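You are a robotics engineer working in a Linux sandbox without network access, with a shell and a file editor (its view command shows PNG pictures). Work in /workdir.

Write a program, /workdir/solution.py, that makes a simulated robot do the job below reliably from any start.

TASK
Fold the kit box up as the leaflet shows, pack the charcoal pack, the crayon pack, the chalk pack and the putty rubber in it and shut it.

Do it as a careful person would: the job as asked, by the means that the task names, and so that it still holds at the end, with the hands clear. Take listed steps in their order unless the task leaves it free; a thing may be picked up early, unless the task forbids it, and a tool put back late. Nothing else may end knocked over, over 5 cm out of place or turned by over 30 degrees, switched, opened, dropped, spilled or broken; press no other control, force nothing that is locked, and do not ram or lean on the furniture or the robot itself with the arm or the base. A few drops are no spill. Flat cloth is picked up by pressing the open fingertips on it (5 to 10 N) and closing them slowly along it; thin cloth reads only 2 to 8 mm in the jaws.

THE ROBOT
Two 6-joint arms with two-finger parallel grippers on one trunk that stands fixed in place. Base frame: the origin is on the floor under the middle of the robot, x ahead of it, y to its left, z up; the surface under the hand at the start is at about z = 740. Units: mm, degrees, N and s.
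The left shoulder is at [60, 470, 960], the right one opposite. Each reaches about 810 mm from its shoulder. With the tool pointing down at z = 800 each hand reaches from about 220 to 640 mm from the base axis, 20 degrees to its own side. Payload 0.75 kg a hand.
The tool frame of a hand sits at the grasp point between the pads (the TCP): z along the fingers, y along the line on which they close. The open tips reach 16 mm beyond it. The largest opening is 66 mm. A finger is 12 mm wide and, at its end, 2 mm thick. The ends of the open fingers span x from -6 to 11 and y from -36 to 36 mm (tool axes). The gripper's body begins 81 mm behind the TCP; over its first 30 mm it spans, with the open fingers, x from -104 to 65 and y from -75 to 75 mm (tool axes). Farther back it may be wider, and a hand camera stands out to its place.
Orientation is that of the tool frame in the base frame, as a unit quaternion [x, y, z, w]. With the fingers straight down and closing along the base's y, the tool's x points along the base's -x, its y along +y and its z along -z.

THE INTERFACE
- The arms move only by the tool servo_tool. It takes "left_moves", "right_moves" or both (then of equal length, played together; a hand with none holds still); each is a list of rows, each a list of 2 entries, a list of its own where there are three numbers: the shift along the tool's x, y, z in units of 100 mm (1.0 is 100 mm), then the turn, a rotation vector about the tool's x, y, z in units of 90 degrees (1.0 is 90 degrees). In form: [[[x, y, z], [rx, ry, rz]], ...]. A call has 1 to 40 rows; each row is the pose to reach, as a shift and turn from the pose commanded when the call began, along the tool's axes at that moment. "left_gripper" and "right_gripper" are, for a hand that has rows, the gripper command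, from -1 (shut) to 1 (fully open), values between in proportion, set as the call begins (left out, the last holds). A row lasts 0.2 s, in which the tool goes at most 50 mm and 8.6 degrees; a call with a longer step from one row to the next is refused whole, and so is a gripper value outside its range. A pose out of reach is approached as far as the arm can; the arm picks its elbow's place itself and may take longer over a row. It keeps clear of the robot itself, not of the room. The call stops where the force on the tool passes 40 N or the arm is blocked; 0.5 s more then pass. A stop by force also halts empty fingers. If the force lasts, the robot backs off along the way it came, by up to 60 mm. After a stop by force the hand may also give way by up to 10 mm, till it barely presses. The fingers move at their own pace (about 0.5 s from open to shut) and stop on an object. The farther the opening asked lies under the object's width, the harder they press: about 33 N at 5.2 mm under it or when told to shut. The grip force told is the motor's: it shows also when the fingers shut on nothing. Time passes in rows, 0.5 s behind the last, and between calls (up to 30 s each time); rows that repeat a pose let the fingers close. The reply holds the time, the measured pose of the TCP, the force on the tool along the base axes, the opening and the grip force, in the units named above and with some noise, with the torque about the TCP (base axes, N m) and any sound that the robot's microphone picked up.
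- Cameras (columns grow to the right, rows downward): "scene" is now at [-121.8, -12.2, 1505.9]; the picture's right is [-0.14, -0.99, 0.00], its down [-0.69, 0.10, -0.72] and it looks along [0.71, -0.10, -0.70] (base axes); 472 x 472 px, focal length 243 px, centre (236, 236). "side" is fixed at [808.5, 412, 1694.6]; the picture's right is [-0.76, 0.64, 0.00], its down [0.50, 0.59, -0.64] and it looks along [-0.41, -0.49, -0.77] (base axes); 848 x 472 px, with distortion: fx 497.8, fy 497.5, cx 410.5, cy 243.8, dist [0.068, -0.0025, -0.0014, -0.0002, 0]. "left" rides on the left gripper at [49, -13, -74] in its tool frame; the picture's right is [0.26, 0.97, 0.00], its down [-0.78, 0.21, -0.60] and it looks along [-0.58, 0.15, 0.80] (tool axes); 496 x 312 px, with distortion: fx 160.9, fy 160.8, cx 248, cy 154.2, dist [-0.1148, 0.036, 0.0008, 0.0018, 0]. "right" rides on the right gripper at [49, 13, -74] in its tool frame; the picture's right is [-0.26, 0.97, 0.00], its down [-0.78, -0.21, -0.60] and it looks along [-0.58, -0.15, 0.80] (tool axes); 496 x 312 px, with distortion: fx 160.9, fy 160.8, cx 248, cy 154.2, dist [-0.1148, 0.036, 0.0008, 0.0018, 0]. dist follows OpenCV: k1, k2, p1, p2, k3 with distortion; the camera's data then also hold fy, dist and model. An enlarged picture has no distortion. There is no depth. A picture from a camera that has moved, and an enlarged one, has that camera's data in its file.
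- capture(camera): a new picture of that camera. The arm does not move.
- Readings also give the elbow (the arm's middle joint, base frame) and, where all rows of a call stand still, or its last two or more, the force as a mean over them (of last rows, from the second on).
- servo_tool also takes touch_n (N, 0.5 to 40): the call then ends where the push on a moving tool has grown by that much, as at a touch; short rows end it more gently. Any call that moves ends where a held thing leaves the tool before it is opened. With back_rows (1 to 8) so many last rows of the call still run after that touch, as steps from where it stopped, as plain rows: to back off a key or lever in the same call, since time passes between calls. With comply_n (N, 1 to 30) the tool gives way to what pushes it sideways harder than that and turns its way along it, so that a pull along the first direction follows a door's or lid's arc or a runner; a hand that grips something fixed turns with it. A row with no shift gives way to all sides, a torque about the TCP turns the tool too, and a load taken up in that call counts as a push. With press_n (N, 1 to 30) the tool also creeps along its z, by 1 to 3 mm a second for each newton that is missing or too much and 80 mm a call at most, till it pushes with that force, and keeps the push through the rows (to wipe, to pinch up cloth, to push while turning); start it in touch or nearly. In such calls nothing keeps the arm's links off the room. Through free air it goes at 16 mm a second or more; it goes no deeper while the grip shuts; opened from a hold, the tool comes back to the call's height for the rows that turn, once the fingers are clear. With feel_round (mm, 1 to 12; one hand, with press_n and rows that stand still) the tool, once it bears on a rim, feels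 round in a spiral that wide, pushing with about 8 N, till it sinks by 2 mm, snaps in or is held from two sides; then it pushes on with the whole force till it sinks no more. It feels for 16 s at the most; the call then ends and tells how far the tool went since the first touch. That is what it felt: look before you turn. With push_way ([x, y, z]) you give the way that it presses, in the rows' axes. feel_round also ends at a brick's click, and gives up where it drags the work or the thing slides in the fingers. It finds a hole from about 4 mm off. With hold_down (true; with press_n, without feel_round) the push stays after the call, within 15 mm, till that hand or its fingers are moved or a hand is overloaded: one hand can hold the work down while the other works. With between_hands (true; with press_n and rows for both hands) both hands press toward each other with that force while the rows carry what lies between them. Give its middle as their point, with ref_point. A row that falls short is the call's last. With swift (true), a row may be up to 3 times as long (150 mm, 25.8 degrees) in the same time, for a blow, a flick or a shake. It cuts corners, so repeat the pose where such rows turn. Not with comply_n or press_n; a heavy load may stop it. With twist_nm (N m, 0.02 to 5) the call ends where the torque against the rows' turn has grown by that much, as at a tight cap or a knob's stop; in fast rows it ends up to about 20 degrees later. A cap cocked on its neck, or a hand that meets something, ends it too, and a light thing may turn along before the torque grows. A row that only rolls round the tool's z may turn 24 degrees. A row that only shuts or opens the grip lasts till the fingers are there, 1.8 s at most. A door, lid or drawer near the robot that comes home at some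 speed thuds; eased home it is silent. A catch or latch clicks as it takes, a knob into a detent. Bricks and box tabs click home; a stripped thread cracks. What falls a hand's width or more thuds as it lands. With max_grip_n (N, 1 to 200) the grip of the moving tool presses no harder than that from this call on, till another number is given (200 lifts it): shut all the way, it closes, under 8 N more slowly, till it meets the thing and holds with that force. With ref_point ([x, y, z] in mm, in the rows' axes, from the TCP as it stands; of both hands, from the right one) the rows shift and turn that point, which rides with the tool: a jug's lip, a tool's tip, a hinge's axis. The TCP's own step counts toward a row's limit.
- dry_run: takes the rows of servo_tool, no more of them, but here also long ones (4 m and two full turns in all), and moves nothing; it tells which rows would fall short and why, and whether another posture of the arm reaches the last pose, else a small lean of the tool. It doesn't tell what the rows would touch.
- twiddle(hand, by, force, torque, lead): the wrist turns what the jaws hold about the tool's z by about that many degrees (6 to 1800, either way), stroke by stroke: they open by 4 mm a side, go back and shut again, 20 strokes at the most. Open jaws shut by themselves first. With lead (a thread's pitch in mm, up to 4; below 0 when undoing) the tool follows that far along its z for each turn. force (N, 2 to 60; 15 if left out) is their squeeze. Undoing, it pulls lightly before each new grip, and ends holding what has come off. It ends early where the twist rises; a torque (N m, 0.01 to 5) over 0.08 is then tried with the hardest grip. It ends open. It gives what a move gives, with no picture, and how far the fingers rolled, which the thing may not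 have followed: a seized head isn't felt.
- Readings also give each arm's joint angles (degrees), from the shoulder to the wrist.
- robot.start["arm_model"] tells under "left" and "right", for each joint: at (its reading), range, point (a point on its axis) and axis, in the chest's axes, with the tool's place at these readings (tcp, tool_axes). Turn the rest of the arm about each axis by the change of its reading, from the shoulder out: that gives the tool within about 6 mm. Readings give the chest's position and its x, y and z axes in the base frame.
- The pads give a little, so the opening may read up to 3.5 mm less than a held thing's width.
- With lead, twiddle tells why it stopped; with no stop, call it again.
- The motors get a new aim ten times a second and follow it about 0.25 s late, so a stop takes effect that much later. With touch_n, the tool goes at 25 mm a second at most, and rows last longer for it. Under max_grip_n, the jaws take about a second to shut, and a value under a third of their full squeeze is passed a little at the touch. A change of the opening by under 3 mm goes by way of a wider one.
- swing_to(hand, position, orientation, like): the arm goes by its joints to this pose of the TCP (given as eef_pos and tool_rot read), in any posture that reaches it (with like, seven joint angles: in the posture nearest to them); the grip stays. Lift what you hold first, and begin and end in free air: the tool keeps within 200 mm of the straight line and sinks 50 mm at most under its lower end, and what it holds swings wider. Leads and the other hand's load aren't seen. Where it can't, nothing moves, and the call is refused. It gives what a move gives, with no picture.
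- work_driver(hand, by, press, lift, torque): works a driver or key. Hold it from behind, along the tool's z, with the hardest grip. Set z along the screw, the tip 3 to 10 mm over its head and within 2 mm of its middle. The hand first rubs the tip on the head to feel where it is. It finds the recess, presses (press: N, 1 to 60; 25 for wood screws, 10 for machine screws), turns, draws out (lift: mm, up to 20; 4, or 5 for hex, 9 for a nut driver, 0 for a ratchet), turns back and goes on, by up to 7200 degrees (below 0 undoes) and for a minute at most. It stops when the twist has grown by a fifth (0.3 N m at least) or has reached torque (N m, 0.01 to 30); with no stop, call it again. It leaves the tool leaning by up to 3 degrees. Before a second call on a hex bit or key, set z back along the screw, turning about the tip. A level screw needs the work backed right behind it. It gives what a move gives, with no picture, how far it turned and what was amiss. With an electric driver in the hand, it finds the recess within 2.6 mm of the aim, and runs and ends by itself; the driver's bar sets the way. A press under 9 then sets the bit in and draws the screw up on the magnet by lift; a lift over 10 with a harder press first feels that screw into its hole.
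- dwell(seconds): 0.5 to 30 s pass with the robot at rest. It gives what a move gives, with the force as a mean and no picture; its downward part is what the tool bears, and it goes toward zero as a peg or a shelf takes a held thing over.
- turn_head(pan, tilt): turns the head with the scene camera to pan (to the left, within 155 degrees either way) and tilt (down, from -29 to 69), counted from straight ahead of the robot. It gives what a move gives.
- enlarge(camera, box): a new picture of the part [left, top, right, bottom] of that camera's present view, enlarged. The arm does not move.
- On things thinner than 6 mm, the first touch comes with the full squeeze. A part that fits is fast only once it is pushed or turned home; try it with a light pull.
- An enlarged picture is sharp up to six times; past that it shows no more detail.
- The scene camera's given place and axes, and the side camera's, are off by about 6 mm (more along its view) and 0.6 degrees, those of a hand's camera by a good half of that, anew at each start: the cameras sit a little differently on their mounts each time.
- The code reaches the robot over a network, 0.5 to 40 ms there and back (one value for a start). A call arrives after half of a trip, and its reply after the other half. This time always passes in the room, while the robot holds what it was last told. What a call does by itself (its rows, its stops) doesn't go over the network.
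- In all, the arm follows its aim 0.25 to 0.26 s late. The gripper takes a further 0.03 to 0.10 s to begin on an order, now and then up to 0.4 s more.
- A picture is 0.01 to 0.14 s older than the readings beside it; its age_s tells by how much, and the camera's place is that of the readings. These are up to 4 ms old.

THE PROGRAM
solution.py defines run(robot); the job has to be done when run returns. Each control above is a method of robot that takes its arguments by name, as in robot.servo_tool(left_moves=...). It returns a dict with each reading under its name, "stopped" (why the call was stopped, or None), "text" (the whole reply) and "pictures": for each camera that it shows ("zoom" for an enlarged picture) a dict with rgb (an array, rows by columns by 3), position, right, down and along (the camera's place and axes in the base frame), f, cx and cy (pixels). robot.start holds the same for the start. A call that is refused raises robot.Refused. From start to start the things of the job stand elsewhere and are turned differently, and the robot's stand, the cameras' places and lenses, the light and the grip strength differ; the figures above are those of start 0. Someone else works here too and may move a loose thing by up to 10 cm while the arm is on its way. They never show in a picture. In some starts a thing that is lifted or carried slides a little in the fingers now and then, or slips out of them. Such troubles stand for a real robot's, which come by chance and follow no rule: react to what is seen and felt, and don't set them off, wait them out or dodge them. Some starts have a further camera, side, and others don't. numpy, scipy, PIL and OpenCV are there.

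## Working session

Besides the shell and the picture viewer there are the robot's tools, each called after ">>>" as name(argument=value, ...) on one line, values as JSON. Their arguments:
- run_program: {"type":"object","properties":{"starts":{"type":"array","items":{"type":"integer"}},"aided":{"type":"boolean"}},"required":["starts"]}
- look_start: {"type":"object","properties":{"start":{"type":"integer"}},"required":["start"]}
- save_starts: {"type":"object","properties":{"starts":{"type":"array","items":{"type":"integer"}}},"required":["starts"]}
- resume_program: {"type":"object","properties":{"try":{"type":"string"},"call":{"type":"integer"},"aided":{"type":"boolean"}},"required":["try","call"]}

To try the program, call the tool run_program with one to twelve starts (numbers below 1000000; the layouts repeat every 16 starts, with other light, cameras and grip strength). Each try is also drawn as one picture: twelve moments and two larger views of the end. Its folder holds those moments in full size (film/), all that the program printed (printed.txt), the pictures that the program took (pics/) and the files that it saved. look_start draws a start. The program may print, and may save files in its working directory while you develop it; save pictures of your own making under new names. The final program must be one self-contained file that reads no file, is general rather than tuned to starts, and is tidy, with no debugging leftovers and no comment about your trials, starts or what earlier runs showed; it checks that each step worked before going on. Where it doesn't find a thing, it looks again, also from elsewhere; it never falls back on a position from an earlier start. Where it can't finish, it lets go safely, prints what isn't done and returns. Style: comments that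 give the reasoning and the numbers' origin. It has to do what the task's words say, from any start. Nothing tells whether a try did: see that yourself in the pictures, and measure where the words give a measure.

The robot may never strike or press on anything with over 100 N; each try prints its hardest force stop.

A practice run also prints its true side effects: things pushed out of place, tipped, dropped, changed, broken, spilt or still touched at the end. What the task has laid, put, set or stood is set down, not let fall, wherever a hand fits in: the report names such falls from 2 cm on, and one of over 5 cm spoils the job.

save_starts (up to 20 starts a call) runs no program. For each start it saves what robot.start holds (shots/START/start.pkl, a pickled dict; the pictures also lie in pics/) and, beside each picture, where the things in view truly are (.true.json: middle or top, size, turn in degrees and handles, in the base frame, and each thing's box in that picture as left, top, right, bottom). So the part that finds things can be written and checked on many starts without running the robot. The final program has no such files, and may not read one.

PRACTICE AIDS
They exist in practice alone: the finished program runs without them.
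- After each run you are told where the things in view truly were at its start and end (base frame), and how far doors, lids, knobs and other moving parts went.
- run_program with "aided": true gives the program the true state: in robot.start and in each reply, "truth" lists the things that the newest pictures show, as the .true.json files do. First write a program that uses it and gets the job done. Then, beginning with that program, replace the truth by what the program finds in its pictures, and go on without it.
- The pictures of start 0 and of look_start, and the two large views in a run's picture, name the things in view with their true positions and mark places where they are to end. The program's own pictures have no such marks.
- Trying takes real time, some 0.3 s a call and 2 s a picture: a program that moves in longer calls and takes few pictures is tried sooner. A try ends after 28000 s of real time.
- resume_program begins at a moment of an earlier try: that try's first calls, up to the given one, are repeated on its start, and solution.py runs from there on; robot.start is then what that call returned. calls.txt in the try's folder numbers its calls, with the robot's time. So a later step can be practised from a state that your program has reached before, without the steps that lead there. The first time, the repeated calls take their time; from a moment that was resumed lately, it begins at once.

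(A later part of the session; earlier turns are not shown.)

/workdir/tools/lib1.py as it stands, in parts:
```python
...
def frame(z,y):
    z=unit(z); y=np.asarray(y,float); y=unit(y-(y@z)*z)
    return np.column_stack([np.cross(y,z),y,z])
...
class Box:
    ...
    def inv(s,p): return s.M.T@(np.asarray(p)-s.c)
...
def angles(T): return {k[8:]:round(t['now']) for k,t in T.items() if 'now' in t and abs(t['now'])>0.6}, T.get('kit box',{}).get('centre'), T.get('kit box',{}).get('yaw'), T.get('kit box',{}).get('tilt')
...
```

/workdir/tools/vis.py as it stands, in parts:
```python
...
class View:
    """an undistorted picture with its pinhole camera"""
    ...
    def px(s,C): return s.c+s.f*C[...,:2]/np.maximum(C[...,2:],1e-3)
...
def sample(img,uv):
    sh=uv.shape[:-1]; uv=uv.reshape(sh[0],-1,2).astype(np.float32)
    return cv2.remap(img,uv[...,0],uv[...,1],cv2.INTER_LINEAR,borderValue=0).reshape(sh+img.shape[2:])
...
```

```bash
cd /workdir && python - <<'E'
import json,pickle,numpy as np
from PIL import Image
S=[100, 117, 134, 151, 168, 185, 202, 219, 236, 253, 270, 287, 304, 321, 338, 355]
ims=[]
for s in S:
    T={t['name']:t for t in json.load(open(f'shots/{s}/pics/000_scene.true.json'))['things']}
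    d=pickle.load(open(f'shots/{s}/start.pkl','rb')); c=d['pictures']['scene']
    print(s,s%16,T['kit box']['centre'],T['kit box']['yaw'],T['kit box']['size'],round(c['f']),c['rgb'].shape,np.round(c['position']),np.round(d['left_eef_pos']),np.round(d['right_eef_pos']))
    k=c['f']/200; ims.append(np.array(Image.fromarray(c['rgb']).crop((236-170*k,236-110*k,236+170*k,236+110*k)).resize((450,290))))
Image.fromarray(np.vstack([np.hstack(ims[i*4:i*4+4]) for i in range(4)])).save('pics/m.png')
E
```

```text
100 4 [412.0, 35.0, 741.0] -165.0 [193.0, 203.0, 3.0] 179 (472, 472, 3) [-140.    0. 1482.] [ 338.  106. 1024.] [ 362. -210. 1021.]
117 5 [416.0, 188.0, 741.0] 151.0 [193.0, 203.0, 3.0] 184 (472, 472, 3) [-130.    5. 1493.] [416. 400. 994.] [289.  -4. 945.]
134 6 [377.0, 61.0, 741.0] 176.0 [193.0, 203.0, 3.0] 214 (472, 472, 3) [-139.   11. 1484.] [ 421.  262. 1030.] [ 397. -132.  967.]
151 7 [398.0, 74.0, 741.0] 174.0 [193.0, 203.0, 3.0] 188 (472, 472, 3) [-1.400e+02  1.000e+00  1.482e+03] [ 322.  148. 1046.] [ 318. -154. 1020.]
168 8 [393.0, 0.0, 741.0] -160.0 [193.0, 203.0, 3.0] 196 (472, 472, 3) [-127.   -6. 1497.] [341.  95. 987.] [ 320. -152. 1029.]
185 9 [380.0, -148.0, 741.0] 170.0 [193.0, 203.0, 3.0] 225 (472, 472, 3) [-137.   -4. 1485.] [350.  46. 973.] [ 377. -367. 1063.]
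202 10 [420.0, 89.0, 741.0] 162.0 [193.0, 203.0, 3.0] 241 (472, 472, 3) [-124.    5. 1501.] [378. 264. 990.] [345. -79. 997.]
219 11 [368.0, 75.0, 741.0] 173.0 [193.0, 203.0, 3.0] 192 (472, 472, 3) [-142.   -2. 1480.] [ 372.  191. 1000.] [343. -86. 977.]
236 12 [316.0, 138.0, 741.0] -172.0 [193.0, 203.0, 3.0] 223 (472, 472, 3) [-136.    0. 1486.] [381. 172. 968.] [ 324. -143. 1026.]
253 13 [373.0, -8.0, 741.0] -167.0 [193.0, 203.0, 3.0] 232 (472, 472, 3) [-125.   -8. 1499.] [347.  66. 976.] [ 362. -208. 1041.]
270 14 [289.0, 89.0, 741.0] -172.0 [193.0, 203.0, 3.0] 180 (472, 472, 3) [-136.   -8. 1487.] [ 322.  148. 1038.] [ 371. -193.  973.]
287 15 [326.0, 1.0, 741.0] -157.0 [193.0, 203.0, 3.0] 207 (472, 472, 3) [-136.   -7. 1486.] [ 340.  100. 1048.] [ 383. -169.  986.]
304 0 [452.0, -152.0, 741.0] -159.0 [193.0, 203.0, 3.0] 220 (472, 472, 3) [-136.  -12. 1487.] [ 287.   40. 1052.] [ 352. -274. 1007.]
321 1 [428.0, 60.0, 741.0] 165.0 [193.0, 203.0, 3.0] 232 (472, 472, 3) [-129.   -3. 1494.] [ 422.  304. 1002.] [346. -71. 986.]
338 2 [378.0, 162.0, 741.0] 173.0 [193.0, 203.0, 3.0] 191 (472, 472, 3) [-134.   17. 1490.] [ 328.  330. 1007.] [289.  15. 967.]
355 3 [463.0, 29.0, 741.0] 12.0 [193.0, 203.0, 3.0] 219 (472, 472, 3) [-122.    7. 1505.] [ 311.  170. 1064.] [ 274.  -93. 1073.]
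```

View /workdir/pics/m.png

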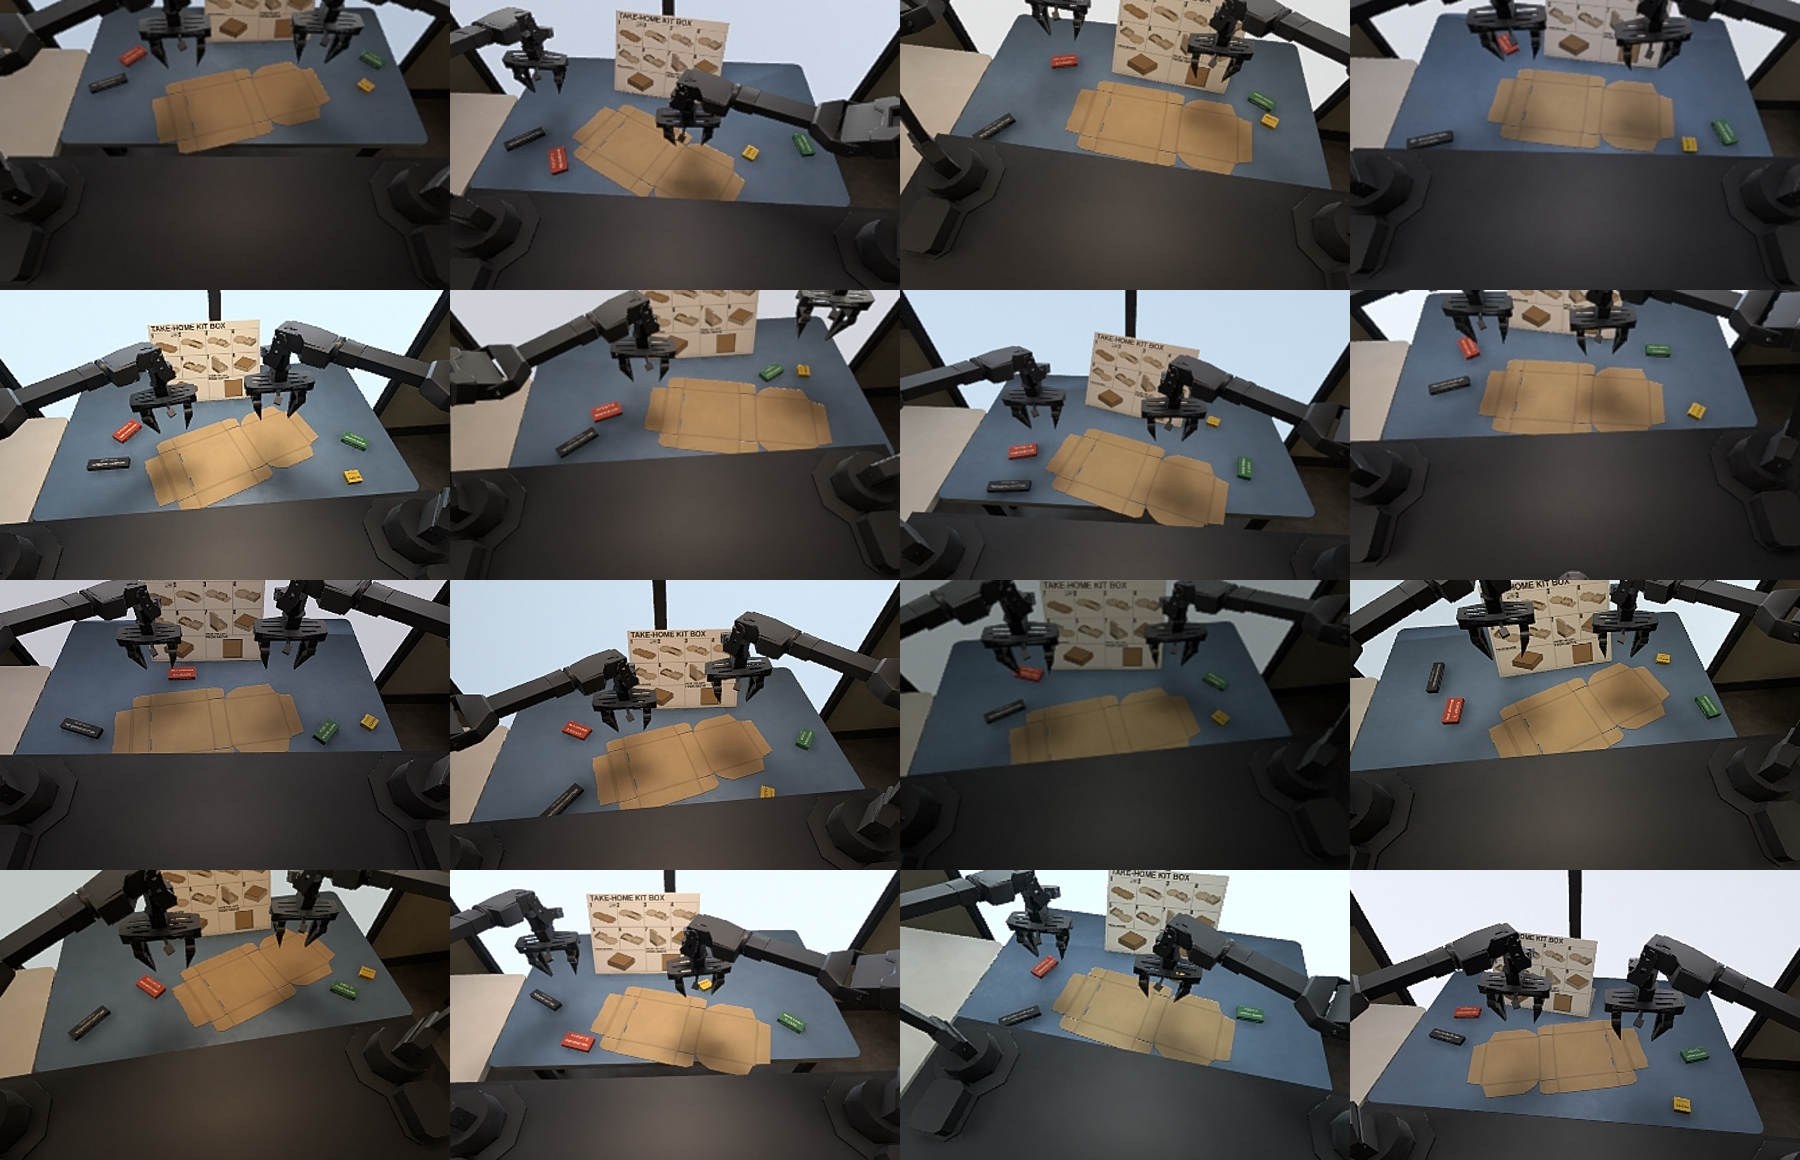

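```bash
cd /workdir && cat > /tmp/col.py <<'E'
exec(open('tools/lib1.py').read()); exec(open('tools/vis.py').read())
import json,glob,os
np.set_printoptions(precision=2)
out={}
for s in sorted(int(d) for d in os.listdir('shots')):
    d=pickle.load(open(f'shots/{s}/start.pkl','rb')); T={}
    for f in glob.glob(f'shots/{s}/pics/*.true.json'):
        for t in json.load(open(f))['things']: T[t['name']]=t
    B=Box(T['kit box']['centre'],T['kit box']['yaw'])
    for cam in ('scene','left','right'):
        v=View(d['pictures'][cam]); g=v.rgb.astype(float)
        def col(P):
            uv=v.px((np.array(P)-v.p)@v.R); ok=np.all((uv>3)&(uv<v.size-4),1)
            if ok.sum()<.5*len(P): return None
            c=sample(v.rgb,uv[ok]).astype(float); c=c[c.sum(1)>=np.percentile(c.sum(1),40)]; return np.median(c,0)
        things={'card':[B.P(u,w) for u in np.linspace(-60,60,6) for w in np.linspace(-150,300,12)],'table':[B.P(u,w) for u in np.linspace(-100,100,8) for w in (-260,440)]}
        if cam=='scene':
          for n in ('charcoal pack','crayon pack','chalk pack','putty rubber'):
            if n in T:
                t=T[n]; M=Box(t['centre'],t['yaw']); things[n]=[M.P(a*t['size'][0],c*t['size'][1],18) for a in np.linspace(-.35,.35,5) for c in (-.25,0,.25)]
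        for n,P in things.items():
            c=col(P)
            if c is not None: out.setdefault((cam=='scene',n),[]).append([(c[0]-c[2])/(c[0]+c[2]+16),(2*c[1]-c[0]-c[2])/(2*c[1]+c[0]+c[2]+32),c.mean()])
for k,v in out.items(): print(k,len(v),*[np.percentile(np.array(v)[:,i],[0,10,50,90,100]) for i in range(3)])
E
python /tmp/col.py
```

```text
(True, 'card') 32 [0.2  0.23 0.27 0.31 0.36] [-0.    0.    0.01  0.02  0.03] [ 80.   106.1  126.   148.65 166.67]
(True, 'table') 32 [-0.19 -0.16 -0.12 -0.08 -0.03] [-0.01 -0.01  0.    0.01  0.01] [ 50.    82.35  94.33 108.3  124.67]
(True, 'charcoal pack') 32 [-0.14 -0.09  0.01  0.08  0.12] [-0.02 -0.01 -0.    0.01  0.03] [ 36.33  53.7   76.08 100.23 108.  ]
(True, 'crayon pack') 32 [0.06 0.28 0.35 0.4  0.44] [-0.18 -0.17 -0.13 -0.11 -0.05] [ 70.67  85.37 109.42 125.2  149.67]
(True, 'chalk pack') 32 [-0.07 -0.05  0.    0.04  0.11] [0.06 0.07 0.12 0.16 0.22] [ 57.33  68.    85.5  110.6  125.  ]
(True, 'putty rubber') 32 [0.15 0.34 0.45 0.51 0.52] [0.   0.05 0.07 0.1  0.11] [ 61.    97.53 118.67 148.9  169.  ]
(False, 'card') 61 [0.19 0.21 0.26 0.3  0.33] [-0.    0.    0.01  0.02  0.03] [127.   132.17 148.   174.   203.33]
(False, 'table') 63 [-0.2  -0.17 -0.12 -0.07  0.09] [-0.02 -0.01  0.    0.01  0.04] [ 67.    90.57 104.67 130.33 141.33]
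```

```bash
mkdir -p /workdir/src && cd /workdir && cat > src/a_geom.py <<'E'
"""Folds the kit box, packs the four packs in it and shuts it.

Lengths are in mm, angles in degrees, forces in N.  Positions are true ones in the base frame; the arms' readings
are corrected by a calibration that is made on the flat blank at the beginning.
"""
from itertools import product

import cv2
import numpy as np
from scipy.spatial.transform import Rotation

TABLE = 740.
UP = np.array([0., 0., 1.])


class Trouble(Exception):
    """A step did not go as planned.  The hands withdraw and the step is planned anew from a fresh look."""


def unit(v):
    v = np.asarray(v, float)
    return v / np.linalg.norm(v)


def sind(a):
    return np.sin(np.radians(a))


def cosd(a):
    return np.cos(np.radians(a))


def wrap(a, period=360.):
    return (a + period / 2) % period - period / 2


def turn(vector):
    """Rotation matrix of a rotation vector in degrees."""
    return Rotation.from_rotvec(np.radians(vector)).as_matrix()


def turn_of(R):
    return np.degrees(Rotation.from_matrix(R).as_rotvec())


def about_y(a):
    c, s = cosd(a), sind(a)
    return np.array([[c, 0, s], [0, 1, 0], [-s, 0, c]])


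def about_z(a):
    c, s = cosd(a), sind(a)
    return np.array([[c, -s, 0], [s, c, 0], [0, 0, 1]])


def tool_frame(z, y):
    """Tool orientation with the fingers along z, closing as nearly along y as they can."""
    z = unit(z)
    y = unit(y - np.dot(y, z) * z)
    return np.column_stack([np.cross(y, z), y, z])


# ---------------------------------------------------------------------------------------------------- the arms
# Link lengths and joint ranges (less a little) are those of robot.start["arm_model"].  "side" is +1 for the left
# arm and -1 for the right one, whose rolling joints count the other way round.
UPPER_ARM = np.array([59.55, 0., 300.])
FOREARM = 300.
WRIST_TO_TCP = 199.7
JOINT_RANGE = np.array([[-172, 172], [-102, 68], [4, 176], [-172, 172], [-103, 124], [-172, 172.]])
STIFFNESS = np.array([8., 4.6, 4., 3., 3., 1.])      # N m per degree by which a joint trails its command


def shoulder(side):
    return np.array([60., 470. * side, 960.])


def arm_chain(side, q):
    """TCP, tool orientation, and each joint's axis and a point on it."""
    A = about_z(-side * q[0])
    B = A @ about_y(q[1])
    C = B @ about_y(q[2])
    D = C @ about_z(-side * q[3])
    R = D @ about_y(q[4]) @ about_z(-side * q[5])
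    s = shoulder(side)
    elbow = s + B @ UPPER_ARM
    wrist = elbow + FOREARM * C[:, 2]
    axes = np.array([-side * UP, A[:, 1], A[:, 1], -side * C[:, 2], D[:, 1], -side * R[:, 2]])
    return wrist + WRIST_TO_TCP * R[:, 2], R, axes, np.array([s, s, elbow, wrist, wrist, wrist])


def arm_joints(side, p, R, near=None):
    """Joint angles for a pose, and their margin to the ends of range and reach (below 0: out of reach).

    Of the two wrist postures this takes the one nearest to the angles "near", or else the wrist bent down.
    """
    w = p - WRIST_TO_TCP * R[:, 2] - shoulder(side)
    upper, kink = np.linalg.norm(UPPER_ARM), np.degrees(np.arctan2(UPPER_ARM[0], UPPER_ARM[2]))
    reach = np.linalg.norm(w)
    bend = np.degrees(np.arccos(np.clip((reach ** 2 - upper ** 2 - FOREARM ** 2) / (2 * upper * FOREARM), -1, 1)))
    pan = np.degrees(np.arctan2(w[1], w[0]))
    lift = np.degrees(np.arctan2(np.hypot(w[0], w[1]), w[2])
                      - np.arctan2(FOREARM * sind(bend), upper + FOREARM * cosd(bend)))
    M = (about_z(pan) @ about_y(lift + bend)).T @ R
    postures = [np.r_[-side * pan, lift - kink, bend + kink, np.degrees(
        [-side * np.arctan2(s * M[1, 2], s * M[0, 2]), s * np.arccos(np.clip(M[2, 2], -1, 1)),
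         -side * np.arctan2(s * M[2, 1], -s * M[2, 0])])] for s in (1, -1)]
    q = postures[0] if near is None else min(postures, key=lambda a: np.abs(a - near).sum())
    # A straight wrist is singular, and the last 10 mm of reach leave the elbow nearly straight.
    return q, min(np.min(q - JOINT_RANGE[:, 0]), np.min(JOINT_RANGE[:, 1] - q), abs(q[4]) - 8, 596 - reach)


def joint_load(side, q):
    """Degrees by which gravity pulls each joint off its command, and half the play that its friction leaves.

    The factors (degrees per metre of lever) were fitted to readings against commands in free air.
    """
    _, R, axes, at = arm_chain(side, q)
    elbow, wrist = at[2], at[3]
    hand = wrist + 100 * R[:, 2]

    def lever(i, point):
        d = point - at[i]
        return (axes[i, 1] * d[0] - axes[i, 0] * d[1]) / 1000

    sag = np.array([0, .32 * lever(1, elbow) + 1.23 * lever(1, wrist) + 1.46 * lever(1, hand),
                    .28 * lever(2, wrist) + 1.07 * lever(2, hand), 4.3 * lever(3, hand), 2.1 * lever(4, hand), 0])
    return sag, np.array([.16, .28 + 1.7 * abs(lever(1, hand)), .42, .17, .28, .18])


def fingertip(y=0.):
    """Middle of a fingertip's end in the tool frame; y is half the opening, signed for the finger meant."""
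    return np.array([2.5, y, 16.])


def hand_spheres(side, p, R, opening):
    """Centres and radii of spheres that cover the gripper (the interface gives its size) and the forearm."""
    y = opening / 2
    parts = np.array([[0, s * (y + d), z, r] for s in (1, -1) for d, z, r in ((4, -8, 12), (8, -35, 19), (12, -65, 25))]
                     + [[0, 50, -100, 27], [0, -50, -100, 27], [0, 0, -108, 38], [48, 0, -82, 22], [-76, 0, -108, 32],
                        [-42, 0, -118, 30], [0, 0, -155, 42], [0, 0, -200, 40]], float)
    at = arm_chain(side, arm_joints(side, p, R)[0])[3]
    forearm = [at[3] + (at[2] - at[3]) * k for k in (.2, .4, .6, .8, 1)]
    return np.vstack([p + parts[:, :3] @ R.T, forearm]), np.r_[parts[:, 3], [38] * 5]


def gap_between(a, b):
    return np.min(np.linalg.norm(a[0][:, None] - b[0], axis=2) - a[1][:, None] - b[1])


E
cat > src/b_card.py <<'E'
# ---------------------------------------------------------------------------------------------------- the blank
# Box axes: the origin lies on the table under the middle of the base, v runs toward the lid, u across.
# The outlines were measured on pictures of the flat blank.
HALF = 1.5                                           # half the card's thickness


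def mirrored(outline):
    return [(-u, v) for u, v in outline[::-1]]


def both_halves(outline):
    return outline + mirrored(outline)


SIDE = [(96.5, -98.5), (149.6, -98.5), (149.6, 98.5), (96.5, 98.5)]
BACK_EAR = [(100.2, 98.2), (147.9, 98.2), (147.9, 138.2), (137.9, 157.9), (100.2, 157.9)]
FRONT_EAR = [(u, -v) for u, v in BACK_EAR[::-1]]
WING = [(91.9, 160), (102, 162.1), (110.3, 168.2), (119.4, 178.1), (127.7, 191.3), (137, 208.7), (137, 323.5),
        (91.9, 340.5)]
# name: (panel that it hangs on, a point of its crease, way from the crease to its free edge, outline)
PANELS = {
    'base': (None, None, None, both_halves([(96.5, -101.5), (96.5, 101.5)])),
    'side+': ('base', (96.5, 0), (1, 0), SIDE),
    'side-': ('base', (-96.5, 0), (-1, 0), mirrored(SIDE)),
    'front ear+': ('side+', (124, -98.2), (0, -1), FRONT_EAR),
    'front ear-': ('side-', (-124, -98.2), (0, -1), mirrored(FRONT_EAR)),
    'back ear+': ('side+', (124, 98.2), (0, 1), BACK_EAR),
    'back ear-': ('side-', (-124, 98.2), (0, 1), mirrored(BACK_EAR)),
    'front': ('base', (0, -101.5), (0, -1), both_halves([(97.9, -154.6), (97.9, -101.5)])),
    'top': ('front', (0, -154.6), (0, -1), both_halves([(93.7, -161.4), (93.7, -154.6)])),
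    'inner': ('top', (0, -161.4), (0, -1), both_halves(
        [(34.6, -213), (36.8, -216), (68.4, -216), (70.3, -213), (90.5, -213), (93.7, -161.4)])),
    'back': ('base', (0, 101.5), (0, 1), both_halves([(96.5, 101.5), (96.5, 154.6)])),
    'lid': ('back', (0, 154.6), (0, 1), both_halves([(91.9, 154.6), (91.9, 347.6)])),
    'wing+': ('lid', (91.9, 266), (1, 0), WING),
    'wing-': ('lid', (-91.9, 266), (-1, 0), mirrored(WING)),
    'flap': ('lid', (0, 347.6), (0, 1), both_halves([(86.5, 347.6), (75.5, 392.6)])),
}
NAMES = list(PANELS)
CREASES = NAMES[1:]


def edge_points():
    """Points every 5 mm round all panels: their panel's number, flat position and outward direction."""
    found = []
    for i, (_, _, _, outline) in enumerate(PANELS.values()):
        corners = np.array(outline, float)
        for a, b in zip(corners, np.roll(corners, -1, 0)):
            count, along = int(np.linalg.norm(b - a) / 5), unit(b - a)
            found += [[i, *(a + (b - a) * (j + .5) / count), 0, along[1], -along[0], 0] for j in range(count)]
    found = np.array(found)
    return found[:, 0].astype(int), found[:, 1:4], found[:, 4:]


def half_planes(outline):
    hull = cv2.convexHull(np.float32(outline))[:, 0].astype(float)
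    along = np.roll(hull, -1, 0) - hull
    outward = np.c_[along[:, 1], -along[:, 0]] / np.linalg.norm(along, axis=1)[:, None]
    return outward, np.sum(outward * hull, 1)


def hangs_on(name, crease):
    return name is not None and (name == crease or hangs_on(PANELS[name][0], crease))


EDGE_PANEL, EDGE_POINT, EDGE_OUTWARD = edge_points()
BOUNDS = [half_planes(panel[3]) for panel in PANELS.values()]
MOVED_BY = np.array([[hangs_on(name, crease) for crease in CREASES] for name in NAMES])


class Box:
    """The blank at some place with its creases at some angles (0 flat, 90 as in the shut box)."""

    def __init__(self, x, y, yaw, angles):
        self.origin, self.yaw, self.axes = np.array([x, y, TABLE]), yaw, about_z(yaw)
        self.angles = {name: angles.get(name, 0.) for name in CREASES}
        # For each panel, rotation and shift from flat box coordinates to the base frame.
        self.frames = {'base': (self.axes, self.origin + HALF * UP)}
        for name in CREASES:
            parent, point, (du, dv), _ = PANELS[name]
            fold, point = turn(np.array([dv, -du, 0]) * self.angles[name]), np.r_[point, 0.]
            R, t = self.frames[parent]
            self.frames[name] = R @ fold, t + R @ (point - fold @ point)

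    def but(self, angles):
        return Box(*self.origin[:2], self.yaw, {**self.angles, **angles})

    def at(self, u, v, z=0.):
        return self.origin + self.axes @ [u, v, z]

    def way(self, u, v, z=0.):
        return self.axes @ [u, v, z]

    def local(self, point):
        return (point - self.origin) @ self.axes

    def on(self, name, u, v, z=0.):
        """Where the point of a panel now is that lies at (u, v), z over the card's middle, in the flat blank."""
        R, t = self.frames[name]
        return t + R @ [u, v, z]

    def crease(self, name):
        """A point of the crease, the way in which the panel runs when flat, and the way in which it folds."""
        parent, point, way, _ = PANELS[name]
        R = self.frames[parent][0]
        return self.on(parent, *point), R @ np.r_[way, 0.], R[:, 2]

    def edges(self):
        """The edge points with their outward directions and their panels' normals."""
        R = np.array([frame[0] for frame in self.frames.values()])[EDGE_PANEL]
        t = np.array([frame[1] for frame in self.frames.values()])[EDGE_PANEL]
        return np.einsum('nij,nj->ni', R, EDGE_POINT) + t, np.einsum('nij,nj->ni', R, EDGE_OUTWARD), R[:, :, 2]

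    def first_hit(self, eye, rays):
        """For each ray, the multiple of its length at which it first meets a panel (infinite if it meets none)."""
        nearest = np.full(len(rays), np.inf)
        for (R, t), (outward, limit) in zip(self.frames.values(), BOUNDS):
            start, ways = (eye - t) @ R, rays @ R
            far = -start[2] / np.where(np.abs(ways[:, 2]) < 1e-9, 1e-9, ways[:, 2])
            inside = np.all((start[:2] + far[:, None] * ways[:, :2]) @ outward.T < limit, 1)
            nearest = np.where(inside & (far > 0), np.minimum(nearest, far), nearest)
        return nearest

    def clearance(self, spheres, ignore=()):
        """Least gap between spheres and the card."""
        centres, radii = spheres
        gaps = []
        for (name, (R, t)), (outward, limit) in zip(self.frames.items(), BOUNDS):
            if name not in ignore:
                flat = (centres - t) @ R
                beside = np.maximum(np.max(flat[:, :2] @ outward.T - limit, 1), 0)
                gaps.append(np.min(np.hypot(beside, flat[:, 2]) - radii - HALF))
        return min(gaps)


E
cat > src/c_see.py <<'E'
# ---------------------------------------------------------------------------------------------------- seeing
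# One vector holds all that is estimated from pictures.  For each arm: six joint zeros, then shift and turn of its
# camera on the gripper.  Then shift and turn of the scene camera, x, y and yaw of the box, and its crease angles.
ARM_AT = {'left': 0, 'right': 12}
SCENE_AT, BOX_AT, CREASE_AT = 24, 30, 33
# Spreads to begin with, from the errors that the interface names; the wrist's zeros are the least sure.
SPREAD = np.r_[[1.2, 1.2, 1.2, 3, 2, 3, 4, 4, 4, .2, .2, .2] * 2, [5] * 3, [.5] * 3, 10, 10, 3, [.3] * len(CREASES)]
FLEX = .2                                            # what the links bend, as a share of the joints' sag
CARD_OVER_TABLE = .39                                # the card's warmth less the blue table's, in any light


def true_joints(side, q, zero):
    return q + zero + FLEX * joint_load(side, q)[0]


def sample(image, uv):
    grid = np.float32(uv.reshape(len(uv), -1, 2))
    return cv2.remap(image, grid[..., 0], grid[..., 1], cv2.INTER_LINEAR).reshape(uv.shape[:-1] + image.shape[2:])


class View:
    """A picture, freed of distortion, with its camera as the robot tells it."""

    def __init__(self, camera, picture, joints=None):
        self.camera, self.joints = camera, joints
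        self.rgb, self.f = picture['rgb'], picture['f']
        self.centre = np.array([picture['cx'], picture['cy']]) - .5
        if 'dist' in picture:
            lens = np.array([[self.f, 0, self.centre[0]], [0, picture['fy'], self.centre[1]], [0, 0, 1]])
            border = np.array([60, 30])              # straightening a wide lens spreads the picture
            self.centre = self.centre + border
            plain = np.array([[self.f, 0, self.centre[0]], [0, self.f, self.centre[1]], [0, 0, 1]])
            size = tuple(int(n) for n in np.array(self.rgb.shape[1::-1]) + 2 * border)
            maps = cv2.initUndistortRectifyMap(lens, np.array(picture['dist'], float), None, plain, size, cv2.CV_32FC1)
            self.rgb = cv2.remap(self.rgb, *maps, cv2.INTER_LINEAR)
        self.size = np.array(self.rgb.shape[1::-1])
        left, _, right = np.linalg.svd(np.column_stack([picture['right'], picture['down'], picture['along']]))
        self.told = np.array(picture['position'], float), left @ right
        smooth = cv2.GaussianBlur(np.float32(self.rgb), (0, 0), .6)
        red, _, blue = cv2.split(smooth)
        self.warmth = (red - blue) / (red + blue + 16)
        self.light = np.log(smooth.mean(2) + 8)
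        # The colour cast differs between cameras, so the card's warmth is taken from the picture itself.
        warm = self.warmth[self.warmth > .15]
        self.card = np.median(warm) if len(warm) > 500 else .26

    def pose(self, state):
        """The camera's true place and axes according to a state."""
        eye, axes = self.told
        if self.camera == 'scene':
            return eye + state[SCENE_AT:SCENE_AT + 3], turn(state[SCENE_AT + 3:SCENE_AT + 6]) @ axes
        arm, side = state[ARM_AT[self.camera]:][:12], 1 if self.camera == 'left' else -1
        p0, R0 = arm_chain(side, self.joints)[:2]
        p, R = arm_chain(side, true_joints(side, self.joints, arm[:6]))[:2]
        return p + R @ ((eye - p0) @ R0 + arm[6:9]), R @ turn(arm[9:]) @ R0.T @ axes

    def unknowns(self):
        return range(SCENE_AT, BOX_AT) if self.camera == 'scene' else range(ARM_AT[self.camera], ARM_AT[self.camera] + 12)

    def pixels(self, pose, points):
        seen = (points - pose[0]) @ pose[1]
        return self.centre + self.f * seen[..., :2] / np.maximum(seen[..., 2:], 1e-3)

    def rays(self, pose, pixels):
        """Rays through pixels, scaled to a depth of 1 mm."""
        return np.c_[(pixels - self.centre) / self.f, np.ones(len(pixels))] @ pose[1].T


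def box_of(state):
    return Box(*state[BOX_AT:CREASE_AT], dict(zip(CREASES, state[CREASE_AT:])))


class Outline:
    """The box's edge points that a view should show, each with the line of pixels across it."""

    def __init__(self, view, pose, box):
        points, outward, normal = box.edges()
        depth = (points - pose[0]) @ pose[1][:, 2]
        middle = view.pixels(pose, points)
        along = view.pixels(pose, points + np.cross(normal, outward)) - middle
        across = np.c_[along[:, 1], -along[:, 0]] / np.maximum(np.linalg.norm(along, axis=1), 1e-6)[:, None]
        across *= np.sign(np.sum(across * (view.pixels(pose, points + outward) - middle), 1) + 1e-9)[:, None]
        # Of the card's two faces, the one that lies farther out in the picture makes the outline.
        thick = np.sum(across * (view.pixels(pose, points + HALF * normal) - middle), 1)
        face = np.where(thick > 0, HALF, -HALF)
        pixel = middle + np.abs(thick)[:, None] * across
        keep = np.nonzero((depth > 25) & np.all((pixel > 3) & (pixel < view.size - 4), 1))[0]
        step = np.clip(5 * view.f / depth[keep], 3, 8)[:, None] * across[keep]
        own, near, far = (box.first_hit(pose[0], view.rays(pose, p)) - depth[keep]
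                          for p in (middle[keep] - .3 * step, pixel[keep] + .4 * step, pixel[keep] + step))
        free = (own > -12) & (np.minimum(near, far) > 12) & (np.isinf(near) == np.isinf(far))
        self.index = i = keep[free]
        self.on_table = np.isinf(far[free])
        self.face, self.pixel, self.across = face[i], pixel[i], across[i]
        self.cut = np.where(np.sum(outward[i] * (pose[0] - points[i]), 1) > 0, 2 * np.abs(thick[i]), 0)

    def evidence(self, view, offsets):
        """How much the picture looks like the edge at each of these half-pixel offsets across it."""
        steps = np.arange(offsets[0] - 4, offsets[-1] + 4.1, .5)
        line = self.pixel[:, None] + steps[None, :, None] * self.across[:, None]
        warmth, light = sample(view.warmth, line), sample(view.light, line)
        k = np.arange(len(offsets)) + 8

        def mean(profile, first, last):
            total = np.c_[np.zeros(len(profile)), np.cumsum(profile, 1)]
            return (total[:, k + last + 1] - total[:, k + first]) / (last - first + 1)

        # Card inside and blue table outside; the robot is neither, but grey.
        inside, outside = mean(warmth, -8, -3) - view.card, mean(warmth, 3, 8) - view.card
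        fits = (inside > -.14) & (outside < -.8 * CARD_OVER_TABLE) & (mean(light, 3, 8) > np.log(24))
        against_table = np.where(fits, (mean(warmth, -3, -1) - mean(warmth, 1, 3)) / CARD_OVER_TABLE, 0)
        return np.where(self.on_table[:, None], against_table, 0)

    def match(self, view, reach):
        """Looks for each edge point within reach pixels, and keeps those that are found."""
        self.wanted = self.index
        self.found = self.pixel
        if not len(self.index):
            return
        offsets = np.arange(-reach, reach + .1, .5)
        score = self.evidence(view, offsets)
        best = np.argmax(score * (1 - .4 * (offsets / reach) ** 2), 1)
        rows, j = np.arange(len(best)), np.clip(best, 1, len(offsets) - 2)
        a, b, c = score[rows, j - 1], score[rows, j], score[rows, j + 1]
        shift = offsets[j] + .5 * np.clip(.5 * (a - c) / np.minimum(a - 2 * b + c, -1e-6), -1, 1)
        good = (j == best) & (b > .12)
        self.found = (self.pixel + shift[:, None] * self.across)[good]
        self.index, self.face, self.across = self.index[good], self.face[good], self.across[good]


def equations(view, outline, state, scale):
    """Normal equations for the state from one view, and the misses in pixels.  Misses beyond scale count little."""
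    pose, box = view.pose(state), box_of(state)
    points, _, normal = box.edges()
    points = points[outline.index] + outline.face[:, None] * normal[outline.index]
    miss = np.sum(outline.across * (view.pixels(pose, points) - outline.found), 1)
    seen = (points - pose[0]) @ pose[1]
    # Change of the miss per mm that the point moves.
    slope = (np.c_[outline.across, -np.sum(outline.across * seen[:, :2], 1) / seen[:, 2]]
             * (view.f / seen[:, 2:])) @ pose[1].T
    by_camera = -np.c_[slope, np.radians(np.cross(points - pose[0], slope))]
    J = np.zeros((len(miss), len(state)))
    for i in view.unknowns():
        moved = view.pose(state + .01 * (np.arange(len(state)) == i))
        J[:, i] = by_camera @ np.r_[moved[0] - pose[0], turn_of(moved[1] @ pose[1].T)] / .01
    J[:, BOX_AT:CREASE_AT] = np.c_[slope[:, :2], np.radians(np.cross(points - box.origin, slope)[:, 2])]
    for i, name in enumerate(CREASES):
        point, out, up = box.crease(name)
        J[:, CREASE_AT + i] = (np.radians(np.cross(points - point, slope) @ np.cross(out, up))
                               * MOVED_BY[EDGE_PANEL[outline.index], i])
    weight = 1 / (1 + (miss / scale) ** 2) ** 2 / (1.5 * scale) ** 2
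    # Each picture has a small pose error of its own (play in the joints), which no number of edge points averages out.
    own = np.array([.3] * 3 + [.02] * 3 if view.camera == 'scene' else [.7] * 3 + [.15] * 3)
    shared = J.T @ (weight[:, None] * by_camera)
    takes = shared @ np.linalg.inv(by_camera.T @ (weight[:, None] * by_camera) + np.diag(own ** -2))
    return (J.T @ (weight[:, None] * J) - takes @ shared.T,
            J.T @ (weight * miss) - takes @ (by_camera.T @ (weight * miss)), miss)


class Estimate:
    """The state with its covariance; each look at the box corrects both (an iterated Kalman update)."""

    def __init__(self):
        self.state, self.cov = np.zeros(len(SPREAD)), np.diag(SPREAD ** 2)

    @property
    def box(self):
        return box_of(self.state)

    def suppose(self, index, value, spread):
        """Forgets what was known of one unknown."""
        self.cov[index], self.cov[:, index] = 0, 0
        self.state[index], self.cov[index, index] = value, spread ** 2

    def place_box(self, x, y, yaw, spread=10.):
        for i, (value, s) in enumerate(((x, spread), (y, spread), (yaw, spread / 3))):
            self.suppose(BOX_AT + i, value, s)

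    def set_crease(self, name, angle, spread=10.):
        self.suppose(CREASE_AT + CREASES.index(name), angle, spread)

    def fit(self, views, reaches):
        """State and covariance that fit the views, and for each view the edge points wanted and those that fit."""
        state, known = self.state.copy(), np.linalg.inv(self.cov)
        for reach in reaches:
            outlines = [Outline(view, view.pose(state), box_of(state)) for view in views]
            for view, outline in zip(views, outlines):
                outline.match(view, reach)
            for scale in (max(reach / 2.5, 1), max(reach / 5, .8)):
                parts = [equations(view, outline, state, scale) for view, outline in zip(views, outlines)]
                information = known + sum(part[0] for part in parts)
                state -= np.linalg.solve(information, known @ (state - self.state) + sum(part[1] for part in parts))
        return state, np.linalg.inv(information), [
            (outline.wanted, outline.index[np.abs(part[2]) < 1.8]) for outline, part in zip(outlines, parts)]


E
cat > /tmp/t1.py <<'E'
import pickle,time,sys
exec(''.join(open(f'/workdir/src/{n}.py').read() for n in ('a_geom','b_card','c_see')))
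np.set_printoptions(precision=2,suppress=True,linewidth=200)
for run,c,yaw in (('014_start4',(412,35),-164.5),('014_start13',(373,-8),-166.6)):
    log=pickle.load(open(f'runs/{run}/views.pkl','rb')); V=[View(d['h'],d['pic'],d['q']) for d in log]
    rng=np.random.default_rng(0)
    for trial in range(4):
        pick=list(range(32)) if trial==0 else list(rng.choice(16,6,False))+list(16+rng.choice(16,6,False))
        E=Estimate(); E.place_box(c[0]+rng.normal()*6,c[1]+rng.normal()*6,yaw+rng.normal(),10); t=time.time()
        x,P,m=E.fit([V[i] for i in pick],(40,30,20,12,8,5,3))
        print(run,x[:12],x[12:24],x[30:33],'%.1fs'%(time.time()-t),sum(len(a[1]) for a in m),sum(len(a[0]) for a in m))
        if trial<2: print('   sd',np.sqrt(np.diag(P))[:12],np.sqrt(np.diag(P))[30:33],x[33:].round(1)); print('   ',[f'{len(a[1])}/{len(a[0])}' for a in m])
E
python /tmp/t1.py
```

```text
014_start4 [-1.03 -0.58 -0.06  2.78  1.29  3.11 -0.16  5.1   2.73  0.08  0.05 -0.02] [-1.46 -0.52  0.45  3.95 -0.44 -3.48 -2.08  3.77 -5.95 -0.32  0.22 -0.02] [ 411.04   34.47 -164.39] 4.4s 3682 6932
   sd [0.08 0.14 0.18 0.08 0.07 0.22 0.42 0.38 0.66 0.07 0.07 0.2 ] [0.77 0.67 0.1 ] [-0.  -0.1  0.   0.1 -0.  -0.   0.2 -0.  -0.  -0.   0.  -0.  -0.  -0.3]
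    ['141/255', '148/237', '181/255', '48/152', '124/215', '162/286', '56/117', '63/136', '149/260', '112/184', '54/140', '74/145', '173/243', '153/290', '205/288', '41/125', '99/223', '209/412', '93/194', '92/178', '76/218', '142/212', '107/254', '95/157', '70/164', '111/198', '116/255', '113/162', '92/277', '116/255', '159/262', '108/183']
014_start4 [-1.17 -0.34 -0.46  2.94  1.34  2.99 -0.14  4.63  2.75  0.07  0.01 -0.02] [-1.58 -0.33  0.09  3.9  -0.26 -3.63 -2.15  3.48 -6.   -0.19  0.12 -0.02] [ 412.14   33.54 -164.3 ] 1.7s 1566 2854
   sd [0.13 0.32 0.4  0.13 0.11 0.3  0.64 0.6  1.28 0.1  0.1  0.2 ] [1.35 1.11 0.19] [-0.  -0.1  0.   0.1  0.   0.   0.1 -0.  -0.   0.   0.  -0.   0.  -0.1]
    ['140/255', '74/145', '181/255', '111/182', '204/289', '151/290', '92/277', '116/256', '158/261', '92/178', '106/254', '141/212']
014_start4 [-0.94 -0.48 -0.13  2.69  1.26  3.13 -1.36  3.17  1.02 -0.02  0.24 -0.02] [-1.53 -0.68  0.54  3.94 -0.53 -3.53 -1.87  4.01 -4.6  -0.27  0.13 -0.03] [ 412.56   34.83 -164.51] 1.7s 1176 2314
014_start4 [-0.76 -0.53  0.05  2.66  1.01  3.21 -1.4   2.59  0.96 -0.    0.21 -0.02] [-1.53 -0.43  0.22  3.89 -0.33 -3.39 -1.99  3.64 -5.32 -0.32  0.15 -0.02] [ 412.29   34.56 -164.54] 2.3s 1427 2515
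014_start13 [ 0.23 -0.54  0.16  1.15 -1.75 -1.93  6.35 -0.58  0.67 -0.06 -0.14  0.01] [ 0.79  0.18 -0.3  -3.49  0.52  1.15 -1.49  1.91  3.51 -0.03 -0.09  0.  ] [ 374.27  -12.05 -167.  ] 4.9s 4040 6105
   sd [0.07 0.14 0.17 0.08 0.07 0.22 0.39 0.41 0.64 0.07 0.07 0.2 ] [0.67 0.6  0.08] [-0.  -0.2  0.1  0.1 -0.1 -0.   0.1 -0.  -0.  -0.1  0.1 -0.1 -0.1 -0.3]
    ['156/237', '77/259', '81/123', '160/221', '116/135', '185/251', '103/142', '160/233', '170/292', '155/219', '140/172', '78/175', '133/176', '157/209', '125/164', '84/112', '111/159', '105/169', '151/266', '138/195', '129/194', '168/227', '143/206', '117/197', '113/171', '66/116', '109/147', '102/185', '111/157', '76/133', '148/221', '173/242']
014_start13 [ 0.22 -0.3  -0.2   1.12 -1.6  -2.    6.38 -1.41 -0.24 -0.05 -0.04  0.01] [ 0.7   0.   -0.18 -3.42  0.45  1.13 -1.38  1.73  4.34  0.04 -0.13  0.  ] [ 375.08  -12.71 -167.13] 1.7s 1572 2279
   sd [0.12 0.34 0.5  0.19 0.26 0.3  0.78 0.74 1.25 0.15 0.12 0.2 ] [1.32 1.19 0.17] [-0.  -0.1  0.1  0.   0.1 -0.   0.  -0.  -0.  -0.   0.1 -0.  -0.1 -0.3]
    ['155/237', '80/175', '83/123', '155/219', '125/164', '157/210', '112/157', '108/147', '147/220', '139/194', '143/206', '168/227']
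014_start13 [ 0.24 -0.52  0.14  1.07 -1.73 -2.06  5.94 -0.03 -0.05 -0.03 -0.11  0.01] [ 0.85 -0.04  0.06 -3.35  0.36  1.31 -1.7   2.8   3.91  0.03 -0.1  -0.  ] [ 373.85  -10.95 -167.15] 1.6s 1391 2154
014_start13 [ 0.24 -0.53  0.19  1.2  -1.75 -1.84  5.88  0.21 -0.11 -0.   -0.08  0.  ] [ 0.88  0.37 -0.52 -3.55  0.58  1.18 -1.46  1.62  2.92 -0.08 -0.04  0.  ] [ 374.02  -11.52 -166.87] 1.8s 1497 2416
```

```bash
cd /workdir && cat > tools/drawfit.py <<'E'
def overlay(view,state,k=2,reach=3):
    im=cv2.resize(view.rgb,None,fx=k,fy=k,interpolation=cv2.INTER_CUBIC); pose=view.pose(state); o=Outline(view,pose,box_of(state)); want=o.pixel.copy(); tab=o.on_table.copy(); idx=o.index.copy()
    o.match(view,reach); got=np.isin(idx,o.index)
    for p,t,g in zip(want,tab,got): cv2.circle(im,tuple(np.round((p+.5)*k-.5).astype(int)),1,((0,255,0) if t else (0,255,255)) if g else ((255,0,0) if t else (255,0,255)),-1)
    return im
E
cat > /tmp/t2.py <<'E'
import pickle,time,sys
from PIL import Image
exec(''.join(open(f'/workdir/src/{n}.py').read() for n in ('a_geom','b_card','c_see'))); exec(open('tools/drawfit.py').read())
np.set_printoptions(precision=2,suppress=True,linewidth=200)
ims=[]; out={}
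for run,c,yaw in (('014_start4',(412,35),-164.5),('014_start13',(373,-8),-166.6)):
    log=pickle.load(open(f'runs/{run}/views.pkl','rb')); V=[View(d['h'],d['pic'],d['q']) for d in log]
    E=Estimate(); E.place_box(*c,yaw,10); x,P,m=E.fit(V,(30,12,6,3))
    ims+=[overlay(V[i],x,1) for i in (3,16,20)]
    # free pose of each view relative to the true box
    x2=x.copy(); x2[30:33]=*c,yaw; R=[]
    for v,d in zip(V,log):
        F=Estimate(); F.state=x.copy(); a=ARM_AT[v.camera]; F.cov=np.eye(len(x))*1e-6; F.cov[a+6:a+12,a+6:a+12]=np.diag([9,9,9,1,1,1.])
        y,Q,_=F.fit([v],(4,3)); R.append((y-x)[a+6:a+12]); p=v.pose(y); B=box_of(x); Bt=box_of(x2)
        d['cam']=(Bt.origin+Bt.axes@B.local(p[0]),Bt.axes@B.axes.T@p[1]); d['told']=v.told; d['sd']=np.sqrt(np.diag(Q))[a+6:a+12]; del d['pic']
    print(np.std(R,0)); out[run]=log
pickle.dump(out,open('/tmp/views2.pkl','wb'))
Image.fromarray(np.vstack([np.hstack(ims[:3]),np.hstack(ims[3:])])).save('pics/m.png')
E
python /tmp/t2.py; grep -h "kit box" runs/014_start13/printed.txt | head -3
```

```text
[0.56 0.54 0.64 0.09 0.13 0.13]
[0.49 0.6  0.5  0.1  0.13 0.09]
```

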